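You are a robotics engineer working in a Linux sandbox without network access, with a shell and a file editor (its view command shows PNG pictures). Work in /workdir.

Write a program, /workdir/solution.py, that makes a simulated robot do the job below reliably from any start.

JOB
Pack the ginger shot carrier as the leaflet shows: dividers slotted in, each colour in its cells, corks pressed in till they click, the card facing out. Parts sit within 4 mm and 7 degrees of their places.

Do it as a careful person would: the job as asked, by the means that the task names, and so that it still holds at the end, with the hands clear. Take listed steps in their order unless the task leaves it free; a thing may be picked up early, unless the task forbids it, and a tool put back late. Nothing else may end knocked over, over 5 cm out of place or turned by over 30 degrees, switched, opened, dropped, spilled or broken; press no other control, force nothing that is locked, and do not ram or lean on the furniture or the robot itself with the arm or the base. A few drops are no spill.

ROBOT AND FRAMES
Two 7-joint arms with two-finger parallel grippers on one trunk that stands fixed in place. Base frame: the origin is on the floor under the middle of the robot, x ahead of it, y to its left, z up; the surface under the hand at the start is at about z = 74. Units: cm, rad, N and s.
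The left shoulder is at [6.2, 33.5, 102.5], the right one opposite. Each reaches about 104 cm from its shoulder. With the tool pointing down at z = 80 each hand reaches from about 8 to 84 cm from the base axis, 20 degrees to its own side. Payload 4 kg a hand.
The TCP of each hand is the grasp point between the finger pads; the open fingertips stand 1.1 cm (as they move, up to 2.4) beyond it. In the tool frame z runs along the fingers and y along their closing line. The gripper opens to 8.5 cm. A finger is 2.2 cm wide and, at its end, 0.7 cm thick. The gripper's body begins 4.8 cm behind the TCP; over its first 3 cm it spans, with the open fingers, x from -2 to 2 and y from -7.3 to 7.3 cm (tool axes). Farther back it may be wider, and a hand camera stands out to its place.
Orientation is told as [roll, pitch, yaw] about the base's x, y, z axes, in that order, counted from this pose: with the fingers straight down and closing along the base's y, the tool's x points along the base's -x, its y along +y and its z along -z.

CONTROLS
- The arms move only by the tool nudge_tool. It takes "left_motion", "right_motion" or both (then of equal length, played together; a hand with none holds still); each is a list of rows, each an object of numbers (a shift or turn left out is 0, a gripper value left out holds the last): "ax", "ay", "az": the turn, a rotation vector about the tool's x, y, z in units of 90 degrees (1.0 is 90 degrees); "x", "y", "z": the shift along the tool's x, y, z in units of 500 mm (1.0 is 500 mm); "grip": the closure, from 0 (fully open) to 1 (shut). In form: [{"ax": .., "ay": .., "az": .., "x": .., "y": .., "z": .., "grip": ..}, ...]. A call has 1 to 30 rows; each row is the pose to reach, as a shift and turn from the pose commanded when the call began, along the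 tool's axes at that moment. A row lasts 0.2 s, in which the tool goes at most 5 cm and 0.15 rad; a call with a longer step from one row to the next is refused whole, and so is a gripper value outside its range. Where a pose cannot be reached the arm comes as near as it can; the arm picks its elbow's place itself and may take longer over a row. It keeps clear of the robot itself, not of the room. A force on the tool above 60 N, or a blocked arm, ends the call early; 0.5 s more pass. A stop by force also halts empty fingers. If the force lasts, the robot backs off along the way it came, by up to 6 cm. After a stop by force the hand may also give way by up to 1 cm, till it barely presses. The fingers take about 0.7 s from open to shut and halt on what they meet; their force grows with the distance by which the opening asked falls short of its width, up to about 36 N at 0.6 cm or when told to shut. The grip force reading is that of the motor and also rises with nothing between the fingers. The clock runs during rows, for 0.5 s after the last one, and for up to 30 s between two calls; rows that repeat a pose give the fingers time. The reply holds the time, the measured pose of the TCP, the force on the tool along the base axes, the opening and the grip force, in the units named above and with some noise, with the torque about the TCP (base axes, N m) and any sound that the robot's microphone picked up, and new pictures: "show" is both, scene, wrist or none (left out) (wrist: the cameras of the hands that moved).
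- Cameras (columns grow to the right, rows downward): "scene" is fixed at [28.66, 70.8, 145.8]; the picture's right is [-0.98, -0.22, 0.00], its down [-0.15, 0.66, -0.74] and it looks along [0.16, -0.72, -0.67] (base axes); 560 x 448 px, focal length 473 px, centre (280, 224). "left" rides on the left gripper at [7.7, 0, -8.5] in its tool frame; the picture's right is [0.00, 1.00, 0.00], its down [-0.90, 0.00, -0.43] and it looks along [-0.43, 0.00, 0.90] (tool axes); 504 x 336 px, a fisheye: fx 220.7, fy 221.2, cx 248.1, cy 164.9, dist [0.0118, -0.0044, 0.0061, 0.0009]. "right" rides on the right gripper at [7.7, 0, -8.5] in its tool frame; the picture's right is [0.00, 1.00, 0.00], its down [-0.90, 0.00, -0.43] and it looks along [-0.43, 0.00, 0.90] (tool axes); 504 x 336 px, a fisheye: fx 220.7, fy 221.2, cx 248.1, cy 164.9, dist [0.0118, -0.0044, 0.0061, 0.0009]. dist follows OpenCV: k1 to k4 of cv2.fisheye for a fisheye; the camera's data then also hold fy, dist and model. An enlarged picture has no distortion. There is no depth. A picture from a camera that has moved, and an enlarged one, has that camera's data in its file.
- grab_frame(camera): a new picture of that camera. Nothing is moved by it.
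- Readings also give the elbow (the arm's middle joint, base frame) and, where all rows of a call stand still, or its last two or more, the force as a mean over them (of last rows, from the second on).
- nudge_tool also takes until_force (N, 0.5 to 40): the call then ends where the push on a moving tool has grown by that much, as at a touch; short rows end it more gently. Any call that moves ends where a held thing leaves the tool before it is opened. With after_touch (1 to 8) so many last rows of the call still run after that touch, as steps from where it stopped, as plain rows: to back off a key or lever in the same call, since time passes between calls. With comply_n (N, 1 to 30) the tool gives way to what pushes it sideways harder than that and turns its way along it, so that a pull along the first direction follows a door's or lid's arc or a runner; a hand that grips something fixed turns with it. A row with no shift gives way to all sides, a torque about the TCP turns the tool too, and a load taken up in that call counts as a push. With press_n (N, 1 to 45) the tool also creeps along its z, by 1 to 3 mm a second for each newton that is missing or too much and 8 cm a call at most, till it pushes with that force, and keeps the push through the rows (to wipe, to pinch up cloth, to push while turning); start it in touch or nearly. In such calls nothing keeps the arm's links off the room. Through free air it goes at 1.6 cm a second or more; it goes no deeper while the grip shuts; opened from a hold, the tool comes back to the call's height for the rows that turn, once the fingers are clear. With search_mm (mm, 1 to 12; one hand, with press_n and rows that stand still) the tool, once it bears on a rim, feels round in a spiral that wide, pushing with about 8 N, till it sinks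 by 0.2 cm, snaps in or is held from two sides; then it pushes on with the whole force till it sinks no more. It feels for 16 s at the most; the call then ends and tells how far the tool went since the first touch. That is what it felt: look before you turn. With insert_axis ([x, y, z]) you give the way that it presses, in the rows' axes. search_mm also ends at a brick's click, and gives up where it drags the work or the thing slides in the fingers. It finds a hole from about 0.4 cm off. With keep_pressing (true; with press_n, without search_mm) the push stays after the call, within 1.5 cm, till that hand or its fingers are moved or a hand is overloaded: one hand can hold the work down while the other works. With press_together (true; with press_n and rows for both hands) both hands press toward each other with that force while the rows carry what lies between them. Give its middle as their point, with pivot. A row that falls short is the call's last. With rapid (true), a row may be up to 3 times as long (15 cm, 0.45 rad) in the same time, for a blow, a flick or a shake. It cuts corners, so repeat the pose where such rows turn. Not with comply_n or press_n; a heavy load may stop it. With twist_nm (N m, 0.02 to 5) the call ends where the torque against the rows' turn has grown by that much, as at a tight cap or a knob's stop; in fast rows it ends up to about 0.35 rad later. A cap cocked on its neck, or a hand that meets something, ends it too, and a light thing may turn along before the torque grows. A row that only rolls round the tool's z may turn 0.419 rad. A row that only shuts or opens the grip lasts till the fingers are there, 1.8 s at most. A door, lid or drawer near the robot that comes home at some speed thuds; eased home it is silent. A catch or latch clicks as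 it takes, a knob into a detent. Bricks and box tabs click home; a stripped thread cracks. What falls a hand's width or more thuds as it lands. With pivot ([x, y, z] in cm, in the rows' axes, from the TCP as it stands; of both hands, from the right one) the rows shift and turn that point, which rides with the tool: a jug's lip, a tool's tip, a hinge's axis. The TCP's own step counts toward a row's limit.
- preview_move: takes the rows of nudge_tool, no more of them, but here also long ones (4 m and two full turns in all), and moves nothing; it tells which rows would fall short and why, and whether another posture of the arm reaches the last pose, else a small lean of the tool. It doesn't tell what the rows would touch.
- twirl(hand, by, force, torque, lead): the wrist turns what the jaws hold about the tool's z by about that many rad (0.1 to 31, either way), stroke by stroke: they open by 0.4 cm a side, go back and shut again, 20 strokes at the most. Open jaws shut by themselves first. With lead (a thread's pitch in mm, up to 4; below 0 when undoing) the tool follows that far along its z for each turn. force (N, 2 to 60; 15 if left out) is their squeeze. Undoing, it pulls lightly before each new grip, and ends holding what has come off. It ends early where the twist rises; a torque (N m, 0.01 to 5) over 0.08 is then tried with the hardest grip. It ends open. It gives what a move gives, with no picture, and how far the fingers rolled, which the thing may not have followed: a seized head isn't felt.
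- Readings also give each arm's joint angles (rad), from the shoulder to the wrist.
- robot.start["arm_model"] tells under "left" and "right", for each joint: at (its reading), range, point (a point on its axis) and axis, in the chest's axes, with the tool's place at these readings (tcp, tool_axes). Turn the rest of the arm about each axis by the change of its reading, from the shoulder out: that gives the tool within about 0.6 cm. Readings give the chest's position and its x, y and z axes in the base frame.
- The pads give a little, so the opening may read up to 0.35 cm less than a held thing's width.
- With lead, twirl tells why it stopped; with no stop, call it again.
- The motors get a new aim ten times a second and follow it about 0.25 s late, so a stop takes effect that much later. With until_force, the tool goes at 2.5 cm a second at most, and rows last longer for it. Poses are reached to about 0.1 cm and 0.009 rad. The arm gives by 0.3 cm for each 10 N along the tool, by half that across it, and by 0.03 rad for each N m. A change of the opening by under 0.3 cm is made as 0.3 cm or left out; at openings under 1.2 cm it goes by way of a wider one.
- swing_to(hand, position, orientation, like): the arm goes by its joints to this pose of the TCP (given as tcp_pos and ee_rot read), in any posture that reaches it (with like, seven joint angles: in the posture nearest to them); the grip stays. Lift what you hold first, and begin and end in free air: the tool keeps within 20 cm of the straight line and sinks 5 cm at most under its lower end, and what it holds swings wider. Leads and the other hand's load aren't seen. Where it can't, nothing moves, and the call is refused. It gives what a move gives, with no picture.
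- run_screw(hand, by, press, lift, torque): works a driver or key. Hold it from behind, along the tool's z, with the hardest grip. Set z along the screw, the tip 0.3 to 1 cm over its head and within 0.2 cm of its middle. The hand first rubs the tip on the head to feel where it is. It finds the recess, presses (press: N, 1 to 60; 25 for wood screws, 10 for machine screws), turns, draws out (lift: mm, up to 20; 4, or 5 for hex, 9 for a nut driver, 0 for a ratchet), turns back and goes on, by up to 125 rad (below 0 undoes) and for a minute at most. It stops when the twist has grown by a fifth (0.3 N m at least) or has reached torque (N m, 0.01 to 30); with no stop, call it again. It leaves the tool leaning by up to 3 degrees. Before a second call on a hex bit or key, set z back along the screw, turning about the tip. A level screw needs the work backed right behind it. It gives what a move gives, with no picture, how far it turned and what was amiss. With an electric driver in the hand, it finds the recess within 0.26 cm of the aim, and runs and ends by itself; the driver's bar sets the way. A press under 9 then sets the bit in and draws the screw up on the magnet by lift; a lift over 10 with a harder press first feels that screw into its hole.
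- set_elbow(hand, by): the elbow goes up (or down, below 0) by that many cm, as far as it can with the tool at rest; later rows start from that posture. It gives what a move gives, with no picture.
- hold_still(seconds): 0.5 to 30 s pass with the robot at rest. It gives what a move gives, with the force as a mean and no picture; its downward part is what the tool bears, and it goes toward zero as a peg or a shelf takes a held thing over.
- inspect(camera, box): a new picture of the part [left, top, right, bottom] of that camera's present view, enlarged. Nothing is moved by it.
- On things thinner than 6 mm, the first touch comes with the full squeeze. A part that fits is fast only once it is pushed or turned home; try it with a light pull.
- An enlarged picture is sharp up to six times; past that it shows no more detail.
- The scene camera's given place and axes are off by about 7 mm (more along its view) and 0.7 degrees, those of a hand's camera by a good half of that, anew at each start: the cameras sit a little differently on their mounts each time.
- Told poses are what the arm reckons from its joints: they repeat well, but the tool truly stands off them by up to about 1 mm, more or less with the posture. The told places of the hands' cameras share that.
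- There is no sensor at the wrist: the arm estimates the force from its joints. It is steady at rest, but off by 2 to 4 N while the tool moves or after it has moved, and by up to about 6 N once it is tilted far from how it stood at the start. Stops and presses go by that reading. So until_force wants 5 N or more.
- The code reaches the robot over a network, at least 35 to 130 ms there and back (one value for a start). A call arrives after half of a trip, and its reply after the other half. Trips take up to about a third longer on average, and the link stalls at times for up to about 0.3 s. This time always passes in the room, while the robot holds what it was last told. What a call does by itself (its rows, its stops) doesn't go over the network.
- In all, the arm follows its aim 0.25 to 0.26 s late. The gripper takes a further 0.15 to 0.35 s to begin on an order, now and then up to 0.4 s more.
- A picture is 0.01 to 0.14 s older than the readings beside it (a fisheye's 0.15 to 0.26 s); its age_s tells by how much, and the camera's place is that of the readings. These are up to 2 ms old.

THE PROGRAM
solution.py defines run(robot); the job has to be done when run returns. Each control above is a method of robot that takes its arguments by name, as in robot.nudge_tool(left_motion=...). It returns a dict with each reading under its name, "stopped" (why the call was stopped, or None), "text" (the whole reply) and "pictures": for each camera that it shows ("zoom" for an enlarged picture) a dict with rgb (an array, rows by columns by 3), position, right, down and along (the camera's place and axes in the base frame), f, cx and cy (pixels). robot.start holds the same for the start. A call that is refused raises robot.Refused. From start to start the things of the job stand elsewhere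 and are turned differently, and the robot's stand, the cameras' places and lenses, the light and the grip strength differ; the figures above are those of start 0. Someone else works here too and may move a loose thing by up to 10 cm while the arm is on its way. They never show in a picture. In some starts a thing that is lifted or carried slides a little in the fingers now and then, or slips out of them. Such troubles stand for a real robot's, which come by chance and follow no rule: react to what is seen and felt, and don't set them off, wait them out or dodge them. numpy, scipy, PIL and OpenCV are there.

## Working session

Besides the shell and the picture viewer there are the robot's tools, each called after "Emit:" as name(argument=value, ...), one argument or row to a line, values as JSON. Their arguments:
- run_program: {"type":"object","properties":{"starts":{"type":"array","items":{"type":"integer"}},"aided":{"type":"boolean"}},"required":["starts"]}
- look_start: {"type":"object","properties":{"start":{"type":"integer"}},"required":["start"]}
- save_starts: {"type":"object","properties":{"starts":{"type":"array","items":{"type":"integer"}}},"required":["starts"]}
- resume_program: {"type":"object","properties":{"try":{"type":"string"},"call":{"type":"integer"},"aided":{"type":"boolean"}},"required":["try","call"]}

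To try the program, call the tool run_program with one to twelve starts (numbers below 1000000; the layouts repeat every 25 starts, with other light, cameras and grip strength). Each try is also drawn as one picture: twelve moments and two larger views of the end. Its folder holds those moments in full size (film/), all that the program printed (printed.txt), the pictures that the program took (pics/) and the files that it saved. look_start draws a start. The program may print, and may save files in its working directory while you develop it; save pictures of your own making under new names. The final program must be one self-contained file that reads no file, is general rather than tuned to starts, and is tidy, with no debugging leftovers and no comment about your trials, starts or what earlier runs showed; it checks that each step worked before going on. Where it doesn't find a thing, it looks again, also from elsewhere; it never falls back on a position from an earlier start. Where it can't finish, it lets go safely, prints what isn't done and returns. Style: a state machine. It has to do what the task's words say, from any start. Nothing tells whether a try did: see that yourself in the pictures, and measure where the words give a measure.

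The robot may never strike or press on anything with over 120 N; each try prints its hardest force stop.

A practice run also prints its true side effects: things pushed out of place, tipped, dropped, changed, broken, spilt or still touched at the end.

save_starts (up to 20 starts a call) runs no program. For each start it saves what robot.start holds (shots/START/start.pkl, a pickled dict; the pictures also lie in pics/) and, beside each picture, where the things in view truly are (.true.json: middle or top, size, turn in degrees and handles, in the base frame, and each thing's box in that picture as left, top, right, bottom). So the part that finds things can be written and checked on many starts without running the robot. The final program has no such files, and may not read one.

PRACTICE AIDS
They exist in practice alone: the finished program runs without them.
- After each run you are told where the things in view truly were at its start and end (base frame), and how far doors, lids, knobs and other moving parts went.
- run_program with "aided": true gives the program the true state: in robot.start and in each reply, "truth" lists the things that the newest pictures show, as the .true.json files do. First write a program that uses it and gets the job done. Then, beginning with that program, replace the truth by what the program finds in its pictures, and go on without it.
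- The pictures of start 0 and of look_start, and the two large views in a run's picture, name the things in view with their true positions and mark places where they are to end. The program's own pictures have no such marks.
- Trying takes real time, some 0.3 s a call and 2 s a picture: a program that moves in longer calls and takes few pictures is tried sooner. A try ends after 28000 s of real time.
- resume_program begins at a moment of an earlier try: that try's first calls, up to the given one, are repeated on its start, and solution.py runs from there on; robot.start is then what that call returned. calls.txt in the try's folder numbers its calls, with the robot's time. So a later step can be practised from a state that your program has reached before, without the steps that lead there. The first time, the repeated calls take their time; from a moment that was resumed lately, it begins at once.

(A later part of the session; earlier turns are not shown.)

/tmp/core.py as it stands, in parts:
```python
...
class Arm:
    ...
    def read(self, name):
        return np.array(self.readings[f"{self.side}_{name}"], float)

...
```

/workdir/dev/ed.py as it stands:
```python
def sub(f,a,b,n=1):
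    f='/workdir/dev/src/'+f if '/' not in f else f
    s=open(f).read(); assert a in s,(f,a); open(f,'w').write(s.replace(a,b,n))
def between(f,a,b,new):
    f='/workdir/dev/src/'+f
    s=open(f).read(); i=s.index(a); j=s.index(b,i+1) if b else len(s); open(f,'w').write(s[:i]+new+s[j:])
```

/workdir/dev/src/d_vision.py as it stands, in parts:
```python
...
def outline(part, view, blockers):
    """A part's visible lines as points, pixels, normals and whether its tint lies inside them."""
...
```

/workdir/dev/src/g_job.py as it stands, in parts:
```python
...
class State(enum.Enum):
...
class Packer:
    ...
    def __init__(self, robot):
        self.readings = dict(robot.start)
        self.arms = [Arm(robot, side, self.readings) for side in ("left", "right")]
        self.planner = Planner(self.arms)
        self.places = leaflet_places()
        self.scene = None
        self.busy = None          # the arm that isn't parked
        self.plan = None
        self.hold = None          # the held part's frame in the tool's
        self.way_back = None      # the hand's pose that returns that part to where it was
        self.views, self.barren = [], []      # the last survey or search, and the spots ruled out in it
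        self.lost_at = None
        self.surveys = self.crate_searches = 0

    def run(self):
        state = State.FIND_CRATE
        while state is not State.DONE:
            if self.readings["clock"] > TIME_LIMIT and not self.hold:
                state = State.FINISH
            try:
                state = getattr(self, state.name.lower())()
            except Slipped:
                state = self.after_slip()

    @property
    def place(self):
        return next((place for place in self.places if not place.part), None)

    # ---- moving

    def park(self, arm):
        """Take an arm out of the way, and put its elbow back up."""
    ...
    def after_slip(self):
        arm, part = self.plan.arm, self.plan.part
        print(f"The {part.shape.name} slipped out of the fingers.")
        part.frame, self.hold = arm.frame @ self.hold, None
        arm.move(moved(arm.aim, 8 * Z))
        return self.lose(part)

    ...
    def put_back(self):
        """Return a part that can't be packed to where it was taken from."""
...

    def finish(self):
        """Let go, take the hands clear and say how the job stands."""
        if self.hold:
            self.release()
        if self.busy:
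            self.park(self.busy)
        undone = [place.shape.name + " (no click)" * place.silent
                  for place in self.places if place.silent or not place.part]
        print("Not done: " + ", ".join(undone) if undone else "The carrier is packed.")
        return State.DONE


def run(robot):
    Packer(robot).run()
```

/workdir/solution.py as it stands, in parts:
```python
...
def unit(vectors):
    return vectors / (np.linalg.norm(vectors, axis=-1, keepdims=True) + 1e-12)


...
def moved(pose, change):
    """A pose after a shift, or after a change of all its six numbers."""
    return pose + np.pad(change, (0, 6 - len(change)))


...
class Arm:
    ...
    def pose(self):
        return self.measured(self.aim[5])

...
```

Emit:
run_program(
  starts=[210,223,203,205,208,211,213,219],
  aided=true,
)

```text
start 210: the program ran to its end; ended at 974 s after 596 calls; force stops 0; side effects: none; picture: runs/038_start210/film.png
truly, at the start (base frame, cm): short divider middle [58.0, 34.0, 78.1], turned -90.0 degrees; short divider middle [58.0, 20.0, 78.1], turned -90.0 degrees; handle divider middle [67.0, 27.0, 81.2], turned -90.0 degrees; ginger shot bottle middle [45.9, -33.9, 79.6], turned 132.0 degrees; ginger shot bottle middle [50.5, 20.6, 79.6], turned -178.0 degrees; turmeric shot bottle middle [41.4, -4.8, 79.6], turned -138.0 degrees; turmeric shot bottle middle [78.5, -32.9, 75.9], turned -86.0 degrees; beetroot shot bottle middle [62.9, 47.8, 75.9], turned -4.0 degrees; beetroot shot bottle middle [45.0, -24.8, 79.6], turned -10.0 degrees; label card middle [67.5, 1.0, 77.6], turned -90.0 degrees; cork stopper middle [54.4, -29.4, 76.3], turned -68.0 degrees; cork stopper middle [36.9, -24.0, 76.3], turned 177.0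 degrees; cork stopper middle [52.0, -37.4, 76.3], turned 166.0 degrees; cork stopper middle [46.9, -46.3, 75.3], turned 2.0 degrees; cork stopper middle [60.7, -19.7, 76.3], turned -179.0 degrees; cork stopper middle [57.4, -38.6, 76.3], turned 140.0 degrees
truly, at the end (base frame, cm): short divider middle [53.1, 3.6, 78.7], turned -180.0 degrees; short divider middle [53.1, -1.5, 78.7], turned -180.0 degrees; handle divider middle [53.1, 1.1, 81.8], turned -90.0 degrees; ginger shot bottle middle [50.7, 6.2, 80.2], turned -138.0 degrees; ginger shot bottle middle [55.7, 6.2, 80.2], turned 2.0 degrees; turmeric shot bottle middle [55.7, 1.0, 80.2], turned 42.0 degrees; turmeric shot bottle middle [50.6, 1.1, 80.2], turned -98.0 degrees; beetroot shot bottle middle [50.6, -4.0, 80.2], turned -36.0 degrees; beetroot shot bottle middle [55.7, -4.0, 80.2], turned 170.0 degrees; label card middle [47.1, 1.0, 79.6], turned -90.0 degrees; cork stopper middle [55.7, 1.0, 84.9], turned 121.0 degrees; cork stopper middle [50.7, 6.2, 84.9], turned 0.0 degrees; cork stopper middle [50.6, 1.1, 84.9], turned -33.0 degrees; cork stopper middle [50.6, -4.0, 84.9], turned 26.0 degrees; cork stopper middle [55.7, 6.2, 84.9], turned 91.0 degrees; cork stopper middle [55.7, -4.0, 84.9], turned -52.0 degrees
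The beetroot bottle slipped out of the fingers.
The carrier is packed.

start 223: the program ran to its end; ended at 896 s after 559 calls; force stops 0; side effects: none; picture: runs/038_start223/film.png
truly, at the start (base frame, cm): short divider middle [53.0, 39.0, 78.1], turned -90.0 degrees; short divider middle [53.0, 25.0, 78.1], turned -90.0 degrees; handle divider middle [62.0, 32.0, 81.2], turned -90.0 degrees; ginger shot bottle middle [31.4, -30.8, 79.6], turned 162.0 degrees; ginger shot bottle middle [37.2, 29.5, 79.6], turned 22.0 degrees; turmeric shot bottle middle [38.1, -33.7, 79.6], turned -18.0 degrees; turmeric shot bottle middle [30.2, 11.9, 79.6], turned 88.0 degrees; beetroot shot bottle middle [36.6, 3.3, 79.6], turned 7.0 degrees; beetroot shot bottle middle [51.1, -33.2, 79.6], turned -42.0 degrees; label card middle [62.5, 6.0, 77.6], turned -90.0 degrees; cork stopper middle [37.9, -8.4, 76.3], turned -161.0 degrees; cork stopper middle [65.6, -26.7, 76.4], turned 134.0 degrees; cork stopper middle [47.6, -15.4, 76.3], turned -123.0 degrees; cork stopper middle [34.1, -23.6, 76.3], turned 99.0 degrees; cork stopper middle [54.3, -22.2, 76.3], turned 109.0 degrees; cork stopper middle [73.0, -34.0, 75.3], turned -91.0 degrees
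truly, at the end (base frame, cm): short divider middle [48.1, 8.7, 78.7], turned -180.0 degrees; short divider middle [48.1, 3.5, 78.7], turned 180.0 degrees; handle divider middle [48.0, 6.1, 81.8], turned -90.0 degrees; ginger shot bottle middle [45.5, 11.3, 80.2], turned -108.0 degrees; ginger shot bottle middle [50.6, 11.3, 80.2], turned -158.0 degrees; turmeric shot bottle middle [45.5, 6.0, 80.2], turned 72.0 degrees; turmeric shot bottle middle [50.5, 6.0, 80.2], turned 178.0 degrees; beetroot shot bottle middle [50.7, 1.1, 80.2], turned -176.0 degrees; beetroot shot bottle middle [45.6, 1.1, 80.2], turned 138.0 degrees; label card middle [42.2, 6.1, 79.6], turned -90.0 degrees; cork stopper middle [50.6, 11.3, 84.9], turned 21.0 degrees; cork stopper middle [50.7, 1.1, 84.9], turned -51.0 degrees; cork stopper middle [45.5, 11.3, 84.9], turned 56.0 degrees; cork stopper middle [45.5, 6.0, 84.9], turned 144.0 degrees; cork stopper middle [50.5, 6.0, 84.9], turned -71.0 degrees; cork stopper middle [45.6, 1.1, 84.9], turned 133.0 degrees
The cork slipped out of the fingers.
The cork slipped out of the fingers.
The carrier is packed.

start 203: the program ran to its end; ended at 713 s after 456 calls; force stops 0; side effects: none; picture: runs/038_start203/film.png
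truly, at the start (base frame, cm): short divider middle [53.0, 39.0, 78.1], turned -90.0 degrees; short divider middle [53.0, 25.0, 78.1], turned -90.0 degrees; handle divider middle [62.0, 32.0, 81.2], turned -90.0 degrees; ginger shot bottle middle [32.2, -28.2, 79.6], turned 87.0 degrees; ginger shot bottle middle [60.9, 45.6, 79.6], turned 49.0 degrees; turmeric shot bottle middle [54.8, -21.5, 79.6], turned -18.0 degrees; turmeric shot bottle middle [33.3, 1.5, 79.6], turned -119.0 degrees; beetroot shot bottle middle [44.6, 40.8, 79.6], turned 17.0 degrees; beetroot shot bottle middle [35.8, -13.1, 79.6], turned -166.0 degrees; label card middle [62.5, 6.0, 77.6], turned -90.0 degrees; cork stopper middle [72.6, -14.8, 75.2], turned -73.0 degrees; cork stopper middle [53.6, -14.4, 76.3], turned -58.0 degrees; cork stopper middle [51.4, -33.7, 76.3], turned -9.0 degrees; cork stopper middle [57.3, -34.3, 76.3], turned -151.0 degrees; cork stopper middle [46.5, -21.4, 76.3], turned 7.0 degrees; cork stopper middle [68.4, -27.4, 75.3], turned -8.0 degrees
truly, at the end (base frame, cm): short divider middle [48.1, 8.6, 78.7], turned -180.0 degrees; short divider middle [48.1, 3.5, 78.7], turned 0.0 degrees; handle divider middle [48.1, 6.0, 81.8], turned -90.0 degrees; ginger shot bottle middle [50.7, 11.1, 80.2], turned -2.0 degrees; ginger shot bottle middle [45.6, 11.2, 80.2], turned -41.0 degrees; turmeric shot bottle middle [45.7, 6.1, 80.2], turned 73.0 degrees; turmeric shot bottle middle [50.6, 6.1, 80.2], turned 61.0 degrees; beetroot shot bottle middle [45.6, 1.0, 80.2], turned -73.0 degrees; beetroot shot bottle middle [50.7, 1.1, 80.2], turned 14.0 degrees; label card middle [42.2, 6.1, 79.6], turned -90.0 degrees; cork stopper middle [45.6, 1.0, 84.9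], turned 48.0 degrees; cork stopper middle [50.7, 11.1, 84.9], turned -148.0 degrees; cork stopper middle [45.7, 6.1, 84.9], turned 172.0 degrees; cork stopper middle [50.7, 1.1, 84.9], turned 28.0 degrees; cork stopper middle [45.6, 11.2, 84.9], turned -174.0 degrees; cork stopper middle [50.6, 6.1, 84.9], turned 173.0 degrees
The carrier is packed.

start 205: the program ran to its end; ended at 1001 s after 582 calls; force stops 0; side effects: none; picture: runs/038_start205/film.png
truly, at the start (base frame, cm): short divider middle [53.0, 29.0, 78.1], turned -90.0 degrees; short divider middle [53.0, 15.0, 78.1], turned -90.0 degrees; handle divider middle [62.0, 22.0, 81.2], turned -90.0 degrees; ginger shot bottle middle [56.8, -25.6, 79.6], turned 45.0 degrees; ginger shot bottle middle [42.9, 23.6, 79.6], turned -33.0 degrees; turmeric shot bottle middle [37.5, -50.1, 75.9], turned -8.0 degrees; turmeric shot bottle middle [48.4, -24.1, 79.6], turned 14.0 degrees; beetroot shot bottle middle [30.2, 9.9, 79.6], turned 7.0 degrees; beetroot shot bottle middle [45.9, -37.3, 79.6], turned 91.0 degrees; label card middle [62.5, -4.0, 77.6], turned -90.0 degrees; cork stopper middle [61.0, 10.0, 76.3], turned 14.0 degrees; cork stopper middle [50.6, -30.5, 76.3], turned -59.0 degrees; cork stopper middle [37.8, -12.0, 76.3], turned -64.0 degrees; cork stopper middle [61.6, -50.1, 75.3], turned -3.0 degrees; cork stopper middle [39.6, -25.5, 76.3], turned 72.0 degrees; cork stopper middle [68.8, -23.9, 75.4], turned -69.0 degrees
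truly, at the end (base frame, cm): short divider middle [48.1, -1.3, 78.7], turned 180.0 degrees; short divider middle [48.1, -6.5, 78.7], turned 0.0 degrees; handle divider middle [48.1, -3.9, 81.8], turned -90.0 degrees; ginger shot bottle middle [50.7, 1.2, 80.2], turned -45.0 degrees; ginger shot bottle middle [45.7, 1.1, 80.2], turned -124.0 degrees; turmeric shot bottle middle [45.6, -4.0, 80.2], turned 130.0 degrees; turmeric shot bottle middle [50.7, -4.0, 80.2], turned -76.0 degrees; beetroot shot bottle middle [50.6, -9.1, 80.2], turned 99.0 degrees; beetroot shot bottle middle [45.5, -9.1, 80.2], turned -179.0 degrees; label card middle [42.2, -3.9, 79.6], turned -90.0 degrees; cork stopper middle [45.7, 1.1, 84.9], turned -76.0 degrees; cork stopper middle [45.6, -4.0, 84.9], turned 121.0 degrees; cork stopper middle [50.7, 1.2, 84.9], turned 115.0 degrees; cork stopper middle [50.6, -9.1, 84.9], turned 23.0 degrees; cork stopper middle [50.7, -4.0, 84.9], turned -20.0 degrees; cork stopper middle [45.5, -9.1, 84.9], turned 120.0 degrees
The turmeric bottle slipped out of the fingers.
The carrier is packed.

start 208: the program ran to its end; ended at 836 s after 512 calls; force stops 0; side effects: none; picture: runs/038_start208/film.png
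truly, at the start (base frame, cm): short divider middle [48.0, 34.0, 78.1], turned -90.0 degrees; short divider middle [48.0, 20.0, 78.1], turned -90.0 degrees; handle divider middle [57.0, 27.0, 81.2], turned -90.0 degrees; ginger shot bottle middle [27.9, 5.4, 79.6], turned -120.0 degrees; ginger shot bottle middle [53.0, 38.5, 79.6], turned -107.0 degrees; turmeric shot bottle middle [68.4, -27.3, 75.9], turned -89.0 degrees; turmeric shot bottle middle [31.3, -5.8, 79.6], turned -44.0 degrees; beetroot shot bottle middle [33.1, -13.6, 79.6], turned 162.0 degrees; beetroot shot bottle middle [25.8, -23.6, 79.6], turned 114.0 degrees; label card middle [57.5, 1.0, 77.6], turned -90.0 degrees; cork stopper middle [46.7, -25.5, 76.3], turned 59.0 degrees; cork stopper middle [52.2, -39.5, 76.3], turned 154.0 degrees; cork stopper middle [25.3, -9.9, 76.3], turned 25.0 degrees; cork stopper middle [52.8, -29.3, 76.3], turned -32.0 degrees; cork stopper middle [38.0, -37.5, 76.3], turned 54.0 degrees; cork stopper middle [61.5, -43.1, 75.2], turned -151.0 degrees
truly, at the end (base frame, cm): short divider middle [43.1, 3.6, 78.7], turned -180.0 degrees; short divider middle [43.1, -1.5, 78.7], turned 0.0 degrees; handle divider middle [43.1, 1.1, 81.8], turned -90.0 degrees; ginger shot bottle middle [45.7, 6.2, 80.2], turned 60.0 degrees; ginger shot bottle middle [40.5, 6.2, 80.2], turned 73.0 degrees; turmeric shot bottle middle [40.7, 1.0, 80.2], turned -77.0 degrees; turmeric shot bottle middle [45.7, 1.0, 80.2], turned 136.0 degrees; beetroot shot bottle middle [45.6, -3.9, 80.2], turned 72.0 degrees; beetroot shot bottle middle [40.6, -4.0, 80.2], turned -66.0 degrees; label card middle [37.1, 1.0, 79.6], turned -90.0 degrees; cork stopper middle [40.5, 6.2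, 84.9], turned -122.0 degrees; cork stopper middle [45.6, -3.9, 84.9], turned -10.0 degrees; cork stopper middle [45.7, 6.2, 84.9], turned -153.0 degrees; cork stopper middle [45.7, 1.0, 84.9], turned 151.0 degrees; cork stopper middle [40.7, 1.0, 84.9], turned -127.0 degrees; cork stopper middle [40.6, -4.0, 84.9], turned -41.0 degrees
The carrier is packed.

start 211: the program ran to its end; ended at 783 s after 474 calls; force stops 0; side effects: none; picture: runs/038_start211/film.png
truly, at the start (base frame, cm): short divider middle [48.0, 34.0, 78.1], turned -90.0 degrees; short divider middle [48.0, 20.0, 78.1], turned -90.0 degrees; handle divider middle [57.0, 27.0, 81.2], turned -90.0 degrees; ginger shot bottle middle [27.3, 7.0, 79.6], turned -109.0 degrees; ginger shot bottle middle [27.1, 27.8, 79.6], turned -119.0 degrees; turmeric shot bottle middle [28.2, -8.6, 79.6], turned 111.0 degrees; turmeric shot bottle middle [29.1, -17.7, 79.6], turned 118.0 degrees; beetroot shot bottle middle [40.5, 21.4, 79.6], turned 115.0 degrees; beetroot shot bottle middle [30.2, -26.1, 79.6], turned 55.0 degrees; label card middle [57.5, 1.0, 77.6], turned -90.0 degrees; cork stopper middle [50.9, -41.4, 75.3], turned 20.0 degrees; cork stopper middle [41.0, -23.1, 76.3], turned -107.0 degrees; cork stopper middle [42.6, -34.9, 76.3], turned 43.0 degrees; cork stopper middle [49.9, -35.9, 76.3], turned -98.0 degrees; cork stopper middle [63.5, -33.6, 75.2], turned -79.0 degrees; cork stopper middle [51.6, -22.3, 76.3], turned 74.0 degrees
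truly, at the end (base frame, cm): short divider middle [43.1, 3.7, 78.7], turned 180.0 degrees; short divider middle [43.1, -1.5, 78.7], turned 180.0 degrees; handle divider middle [43.1, 1.1, 81.8], turned -90.0 degrees; ginger shot bottle middle [45.6, 6.3, 80.2], turned 71.0 degrees; ginger shot bottle middle [40.6, 6.2, 80.2], turned 61.0 degrees; turmeric shot bottle middle [45.6, 1.2, 80.2], turned 21.0 degrees; turmeric shot bottle middle [40.7, 1.1, 80.2], turned -62.0 degrees; beetroot shot bottle middle [45.6, -4.0, 80.2], turned -155.0 degrees; beetroot shot bottle middle [40.7, -4.0, 80.2], turned 144.0 degrees; label card middle [37.1, 1.0, 79.6], turned -90.0 degrees; cork stopper middle [45.6, -4.0, 84.9], turned -70.0 degrees; cork stopper middle [45.6, 6.3, 84.9], turned 75.0 degrees; cork stopper middle [45.6, 1.2, 84.9], turned -134.0 degrees; cork stopper middle [40.7, 1.1, 84.9], turned 111.0 degrees; cork stopper middle [40.7, -4.0, 84.9], turned 81.0 degrees; cork stopper middle [40.6, 6.2, 84.9], turned -102.0 degrees
The carrier is packed.

start 213: the program ran to its end; ended at 831 s after 515 calls; force stops 0; side effects: none; picture: runs/038_start213/film.png
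truly, at the start (base frame, cm): short divider middle [58.0, 29.0, 78.1], turned -90.0 degrees; short divider middle [58.0, 15.0, 78.1], turned -90.0 degrees; handle divider middle [67.0, 22.0, 81.2], turned -90.0 degrees; ginger shot bottle middle [41.0, 4.6, 79.6], turned -86.0 degrees; ginger shot bottle middle [62.5, 14.7, 79.6], turned -56.0 degrees; turmeric shot bottle middle [59.0, -43.1, 79.6], turned 80.0 degrees; turmeric shot bottle middle [45.3, -33.2, 79.6], turned 12.0 degrees; beetroot shot bottle middle [43.4, -17.2, 79.6], turned 96.0 degrees; beetroot shot bottle middle [45.4, -42.5, 79.6], turned 117.0 degrees; label card middle [67.5, -4.0, 77.6], turned -90.0 degrees; cork stopper middle [51.6, -33.5, 76.3], turned -18.0 degrees; cork stopper middle [56.4, -28.3, 76.3], turned 13.0 degrees; cork stopper middle [76.5, -32.7, 75.3], turned 117.0 degrees; cork stopper middle [54.1, -22.8, 76.3], turned 9.0 degrees; cork stopper middle [57.1, -33.6, 76.3], turned 88.0 degrees; cork stopper middle [71.0, -26.4, 76.3], turned -61.0 degrees
truly, at the end (base frame, cm): short divider middle [53.1, -1.4, 78.7], turned -180.0 degrees; short divider middle [53.1, -6.5, 78.7], turned 0.0 degrees; handle divider middle [53.1, -3.9, 81.8], turned -90.0 degrees; ginger shot bottle middle [55.7, 1.1, 80.2], turned 94.0 degrees; ginger shot bottle middle [50.7, 1.2, 80.2], turned 124.0 degrees; turmeric shot bottle middle [50.7, -3.9, 80.2], turned -100.0 degrees; turmeric shot bottle middle [55.5, -3.8, 80.2], turned -78.0 degrees; beetroot shot bottle middle [55.7, -9.0, 80.2], turned -83.0 degrees; beetroot shot bottle middle [50.7, -9.0, 80.2], turned -65.0 degrees; label card middle [47.2, -4.1, 79.6], turned -90.0 degrees; cork stopper middle [50.7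, -3.9, 84.9], turned 162.0 degrees; cork stopper middle [50.7, 1.2, 84.9], turned -126.0 degrees; cork stopper middle [50.7, -9.0, 84.9], turned -114.0 degrees; cork stopper middle [55.7, 1.1, 84.9], turned -171.0 degrees; cork stopper middle [55.7, -9.0, 84.9], turned -93.0 degrees; cork stopper middle [55.5, -3.8, 84.9], turned 120.0 degrees
The carrier is packed.

start 219: the program ran to its end; ended at 808 s after 481 calls; force stops 0; side effects: none; picture: runs/038_start219/film.png
truly, at the start (base frame, cm): short divider middle [48.0, 24.0, 78.1], turned -90.0 degrees; short divider middle [48.0, 10.0, 78.1], turned -90.0 degrees; handle divider middle [57.0, 17.0, 81.2], turned -90.0 degrees; ginger shot bottle middle [26.6, -5.1, 79.6], turned 146.0 degrees; ginger shot bottle middle [28.4, 26.3, 79.6], turned -62.0 degrees; turmeric shot bottle middle [51.0, -55.6, 75.9], turned -1.0 degrees; turmeric shot bottle middle [41.2, -33.0, 79.6], turned 112.0 degrees; beetroot shot bottle middle [43.7, 26.7, 79.6], turned -176.0 degrees; beetroot shot bottle middle [32.9, -23.9, 79.6], turned 20.0 degrees; label card middle [57.5, -9.0, 77.6], turned -90.0 degrees; cork stopper middle [50.5, -33.0, 76.3], turned 14.0 degrees; cork stopper middle [28.6, -29.9, 76.3], turned 125.0 degrees; cork stopper middle [61.1, -48.9, 76.3], turned -91.0 degrees; cork stopper middle [34.1, -40.6, 76.3], turned -65.0 degrees; cork stopper middle [40.5, -41.0, 76.3], turned 118.0 degrees; cork stopper middle [45.7, -49.2, 76.3], turned 119.0 degrees
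truly, at the end (base frame, cm): short divider middle [43.1, -6.3, 78.7], turned -180.0 degrees; short divider middle [43.1, -11.4, 78.7], turned 0.0 degrees; handle divider middle [43.1, -8.9, 81.8], turned -90.0 degrees; ginger shot bottle middle [45.7, -3.7, 80.2], turned -34.0 degrees; ginger shot bottle middle [40.5, -3.7, 80.2], turned -152.0 degrees; turmeric shot bottle middle [40.6, -8.9, 80.2], turned -57.0 degrees; turmeric shot bottle middle [45.6, -8.9, 80.2], turned 22.0 degrees; beetroot shot bottle middle [40.7, -14.0, 80.2], turned 94.0 degrees; beetroot shot bottle middle [45.7, -13.9, 80.2], turned -71.0 degrees; label card middle [37.1, -9.0, 79.6], turned -90.0 degrees; cork stopper middle [45.7, -3.7, 84.9], turned -76.0 degrees; cork stopper middle [40.5, -3.7, 84.9], turned -54.0 degrees; cork stopper middle [40.7, -14.0, 84.9], turned 103.0 degrees; cork stopper middle [40.6, -8.9, 84.9], turned 10.0 degrees; cork stopper middle [45.6, -8.9, 84.9], turned -62.0 degrees; cork stopper middle [45.7, -13.9, 84.9], turned -76.0 degrees
The carrier is packed.
```

```bash
cd /workdir; cat > /tmp/e.py <<'E'
from ed import *
sub('g_job.py','''        self.readings = dict(robot.start)
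''','''        self.robot, self.readings = robot, dict(robot.start)
''')
sub('g_job.py','''                state = self.after_slip()
''','''                state = self.after_slip()
            except self.robot.Refused as refusal:
                print(f"The robot refused a call: {refusal}")
                state = State.DONE if state is State.FINISH else State.FINISH
        undone = [place.shape.name + " (no click)" * place.silent
                  for place in self.places if place.silent or not place.part]
        print("Not done: " + ", ".join(undone) if undone else "The carrier is packed.")
''')
between('g_job.py','    def finish(self):','def run(robot):','''    def finish(self):
        """Set down what is still held, and take the hands clear."""
        if self.hold:
            self.put_back()
        if self.busy:
            self.park(self.busy)
        return State.DONE


''')
E
dev/P /tmp/e.py; cat dev/src/*.py > /tmp/final.py; awk 'length>120 {print FILENAME": "FNR": "length}' dev/src/*.py; python3 -m pyflakes /tmp/final.py 2>&1 | head; python3 - <<'E'
import re,ast
s=open('/tmp/final.py').read()
t=ast.parse(s)
names=set()
for n in ast.walk(t):
    if isinstance(n,(ast.FunctionDef,ast.ClassDef)): names.add(n.name)
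    if isinstance(n,ast.Name) and isinstance(n.ctx,ast.Store): names.add(n.id)
    if isinstance(n,ast.Attribute) and isinstance(n.ctx,ast.Store): names.add(n.attr)
    if isinstance(n,ast.arg): names.add(n.arg)
print([n for n in names if len(re.findall(r'\b'+re.escape(n)+r'\b',s))<2])
E
for f in dev/src/*.py; do awk -v f=$f 'length>120 {print f":"FNR": "$0}' $f; done
```

```text
dev/src/d_vision.py: 98: 123
dev/src/e_scene.py: 207: 121
dev/src/f_plan.py: 191: 126
python3.13: No module named pyflakes
['__call__', 'choose', '__matmul__', 'check', 'insert', 'finish', 'study', 'set_down', 'hand_over']
dev/src/d_vision.py:98:     return starts[line] + (ends - starts)[line] * ((at - reached[line]) / counts[line])[:, None], unit(ends - starts)[line]
dev/src/e_scene.py:207:         """Find missing bottles or corks: blobs that stand out by the model's tint to most sides, and fit its outline."""
dev/src/f_plan.py:191:                 legs.append([moved(pose, min(3.2, top[2] - pose[2]) * Z), moved(top, pull * unit(inward))] if pull else [top])
```

```bash
cd /workdir; cat > /tmp/e.py <<'E'
from ed import *
sub('d_vision.py','''    return starts[line] + (ends - starts)[line] * ((at - reached[line]) / counts[line])[:, None], unit(ends - starts)[line]
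''','''    spans, shares = (ends - starts)[line], (at - reached[line]) / counts[line]
    return starts[line] + spans * shares[:, None], unit(spans)
''')
sub('e_scene.py','''"""Find missing bottles or corks: blobs that stand out by the model's tint to most sides, and fit its outline."""''',
'''"""Find missing bottles or corks: blobs of the model's tint that fit its outline."""''')
sub('f_plan.py','''                legs.append([moved(pose, min(3.2, top[2] - pose[2]) * Z), moved(top, pull * unit(inward))] if pull else [top])
''','''                slant = [moved(pose, min(3.2, top[2] - pose[2]) * Z), moved(top, pull * unit(inward))]
                legs.append(slant if pull else [top])
''')
E
dev/P /tmp/e.py; cat dev/src/*.py > solution.py; awk 'length>120' solution.py; python3 -W error -c "import solution; print('ok')"; rm -rf __pycache__; dev/P mock.py 4 9 | cut -c1-150; cp -r dev/src /tmp/src_039; md5sum solution.py
```

```text
ok
4 t564 short0 swings2 Lsh Lsh Lha Lgi (lgi) (lgip-0.8) Lgi Rtu Rtu Lbe Rbe Rco Rco Rco Rco Rco Rco Rca
9 t574 short0 swings2 Lsh Lsh Lha Lgi Lgi Ltu Rtu Lbe (rbe) (rbep0.8) Rbe Rco Rco Rco Rcop-0.3 Rco Rco Rca
da763d4d81d84adde24e55c75e19839c  solution.py
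```

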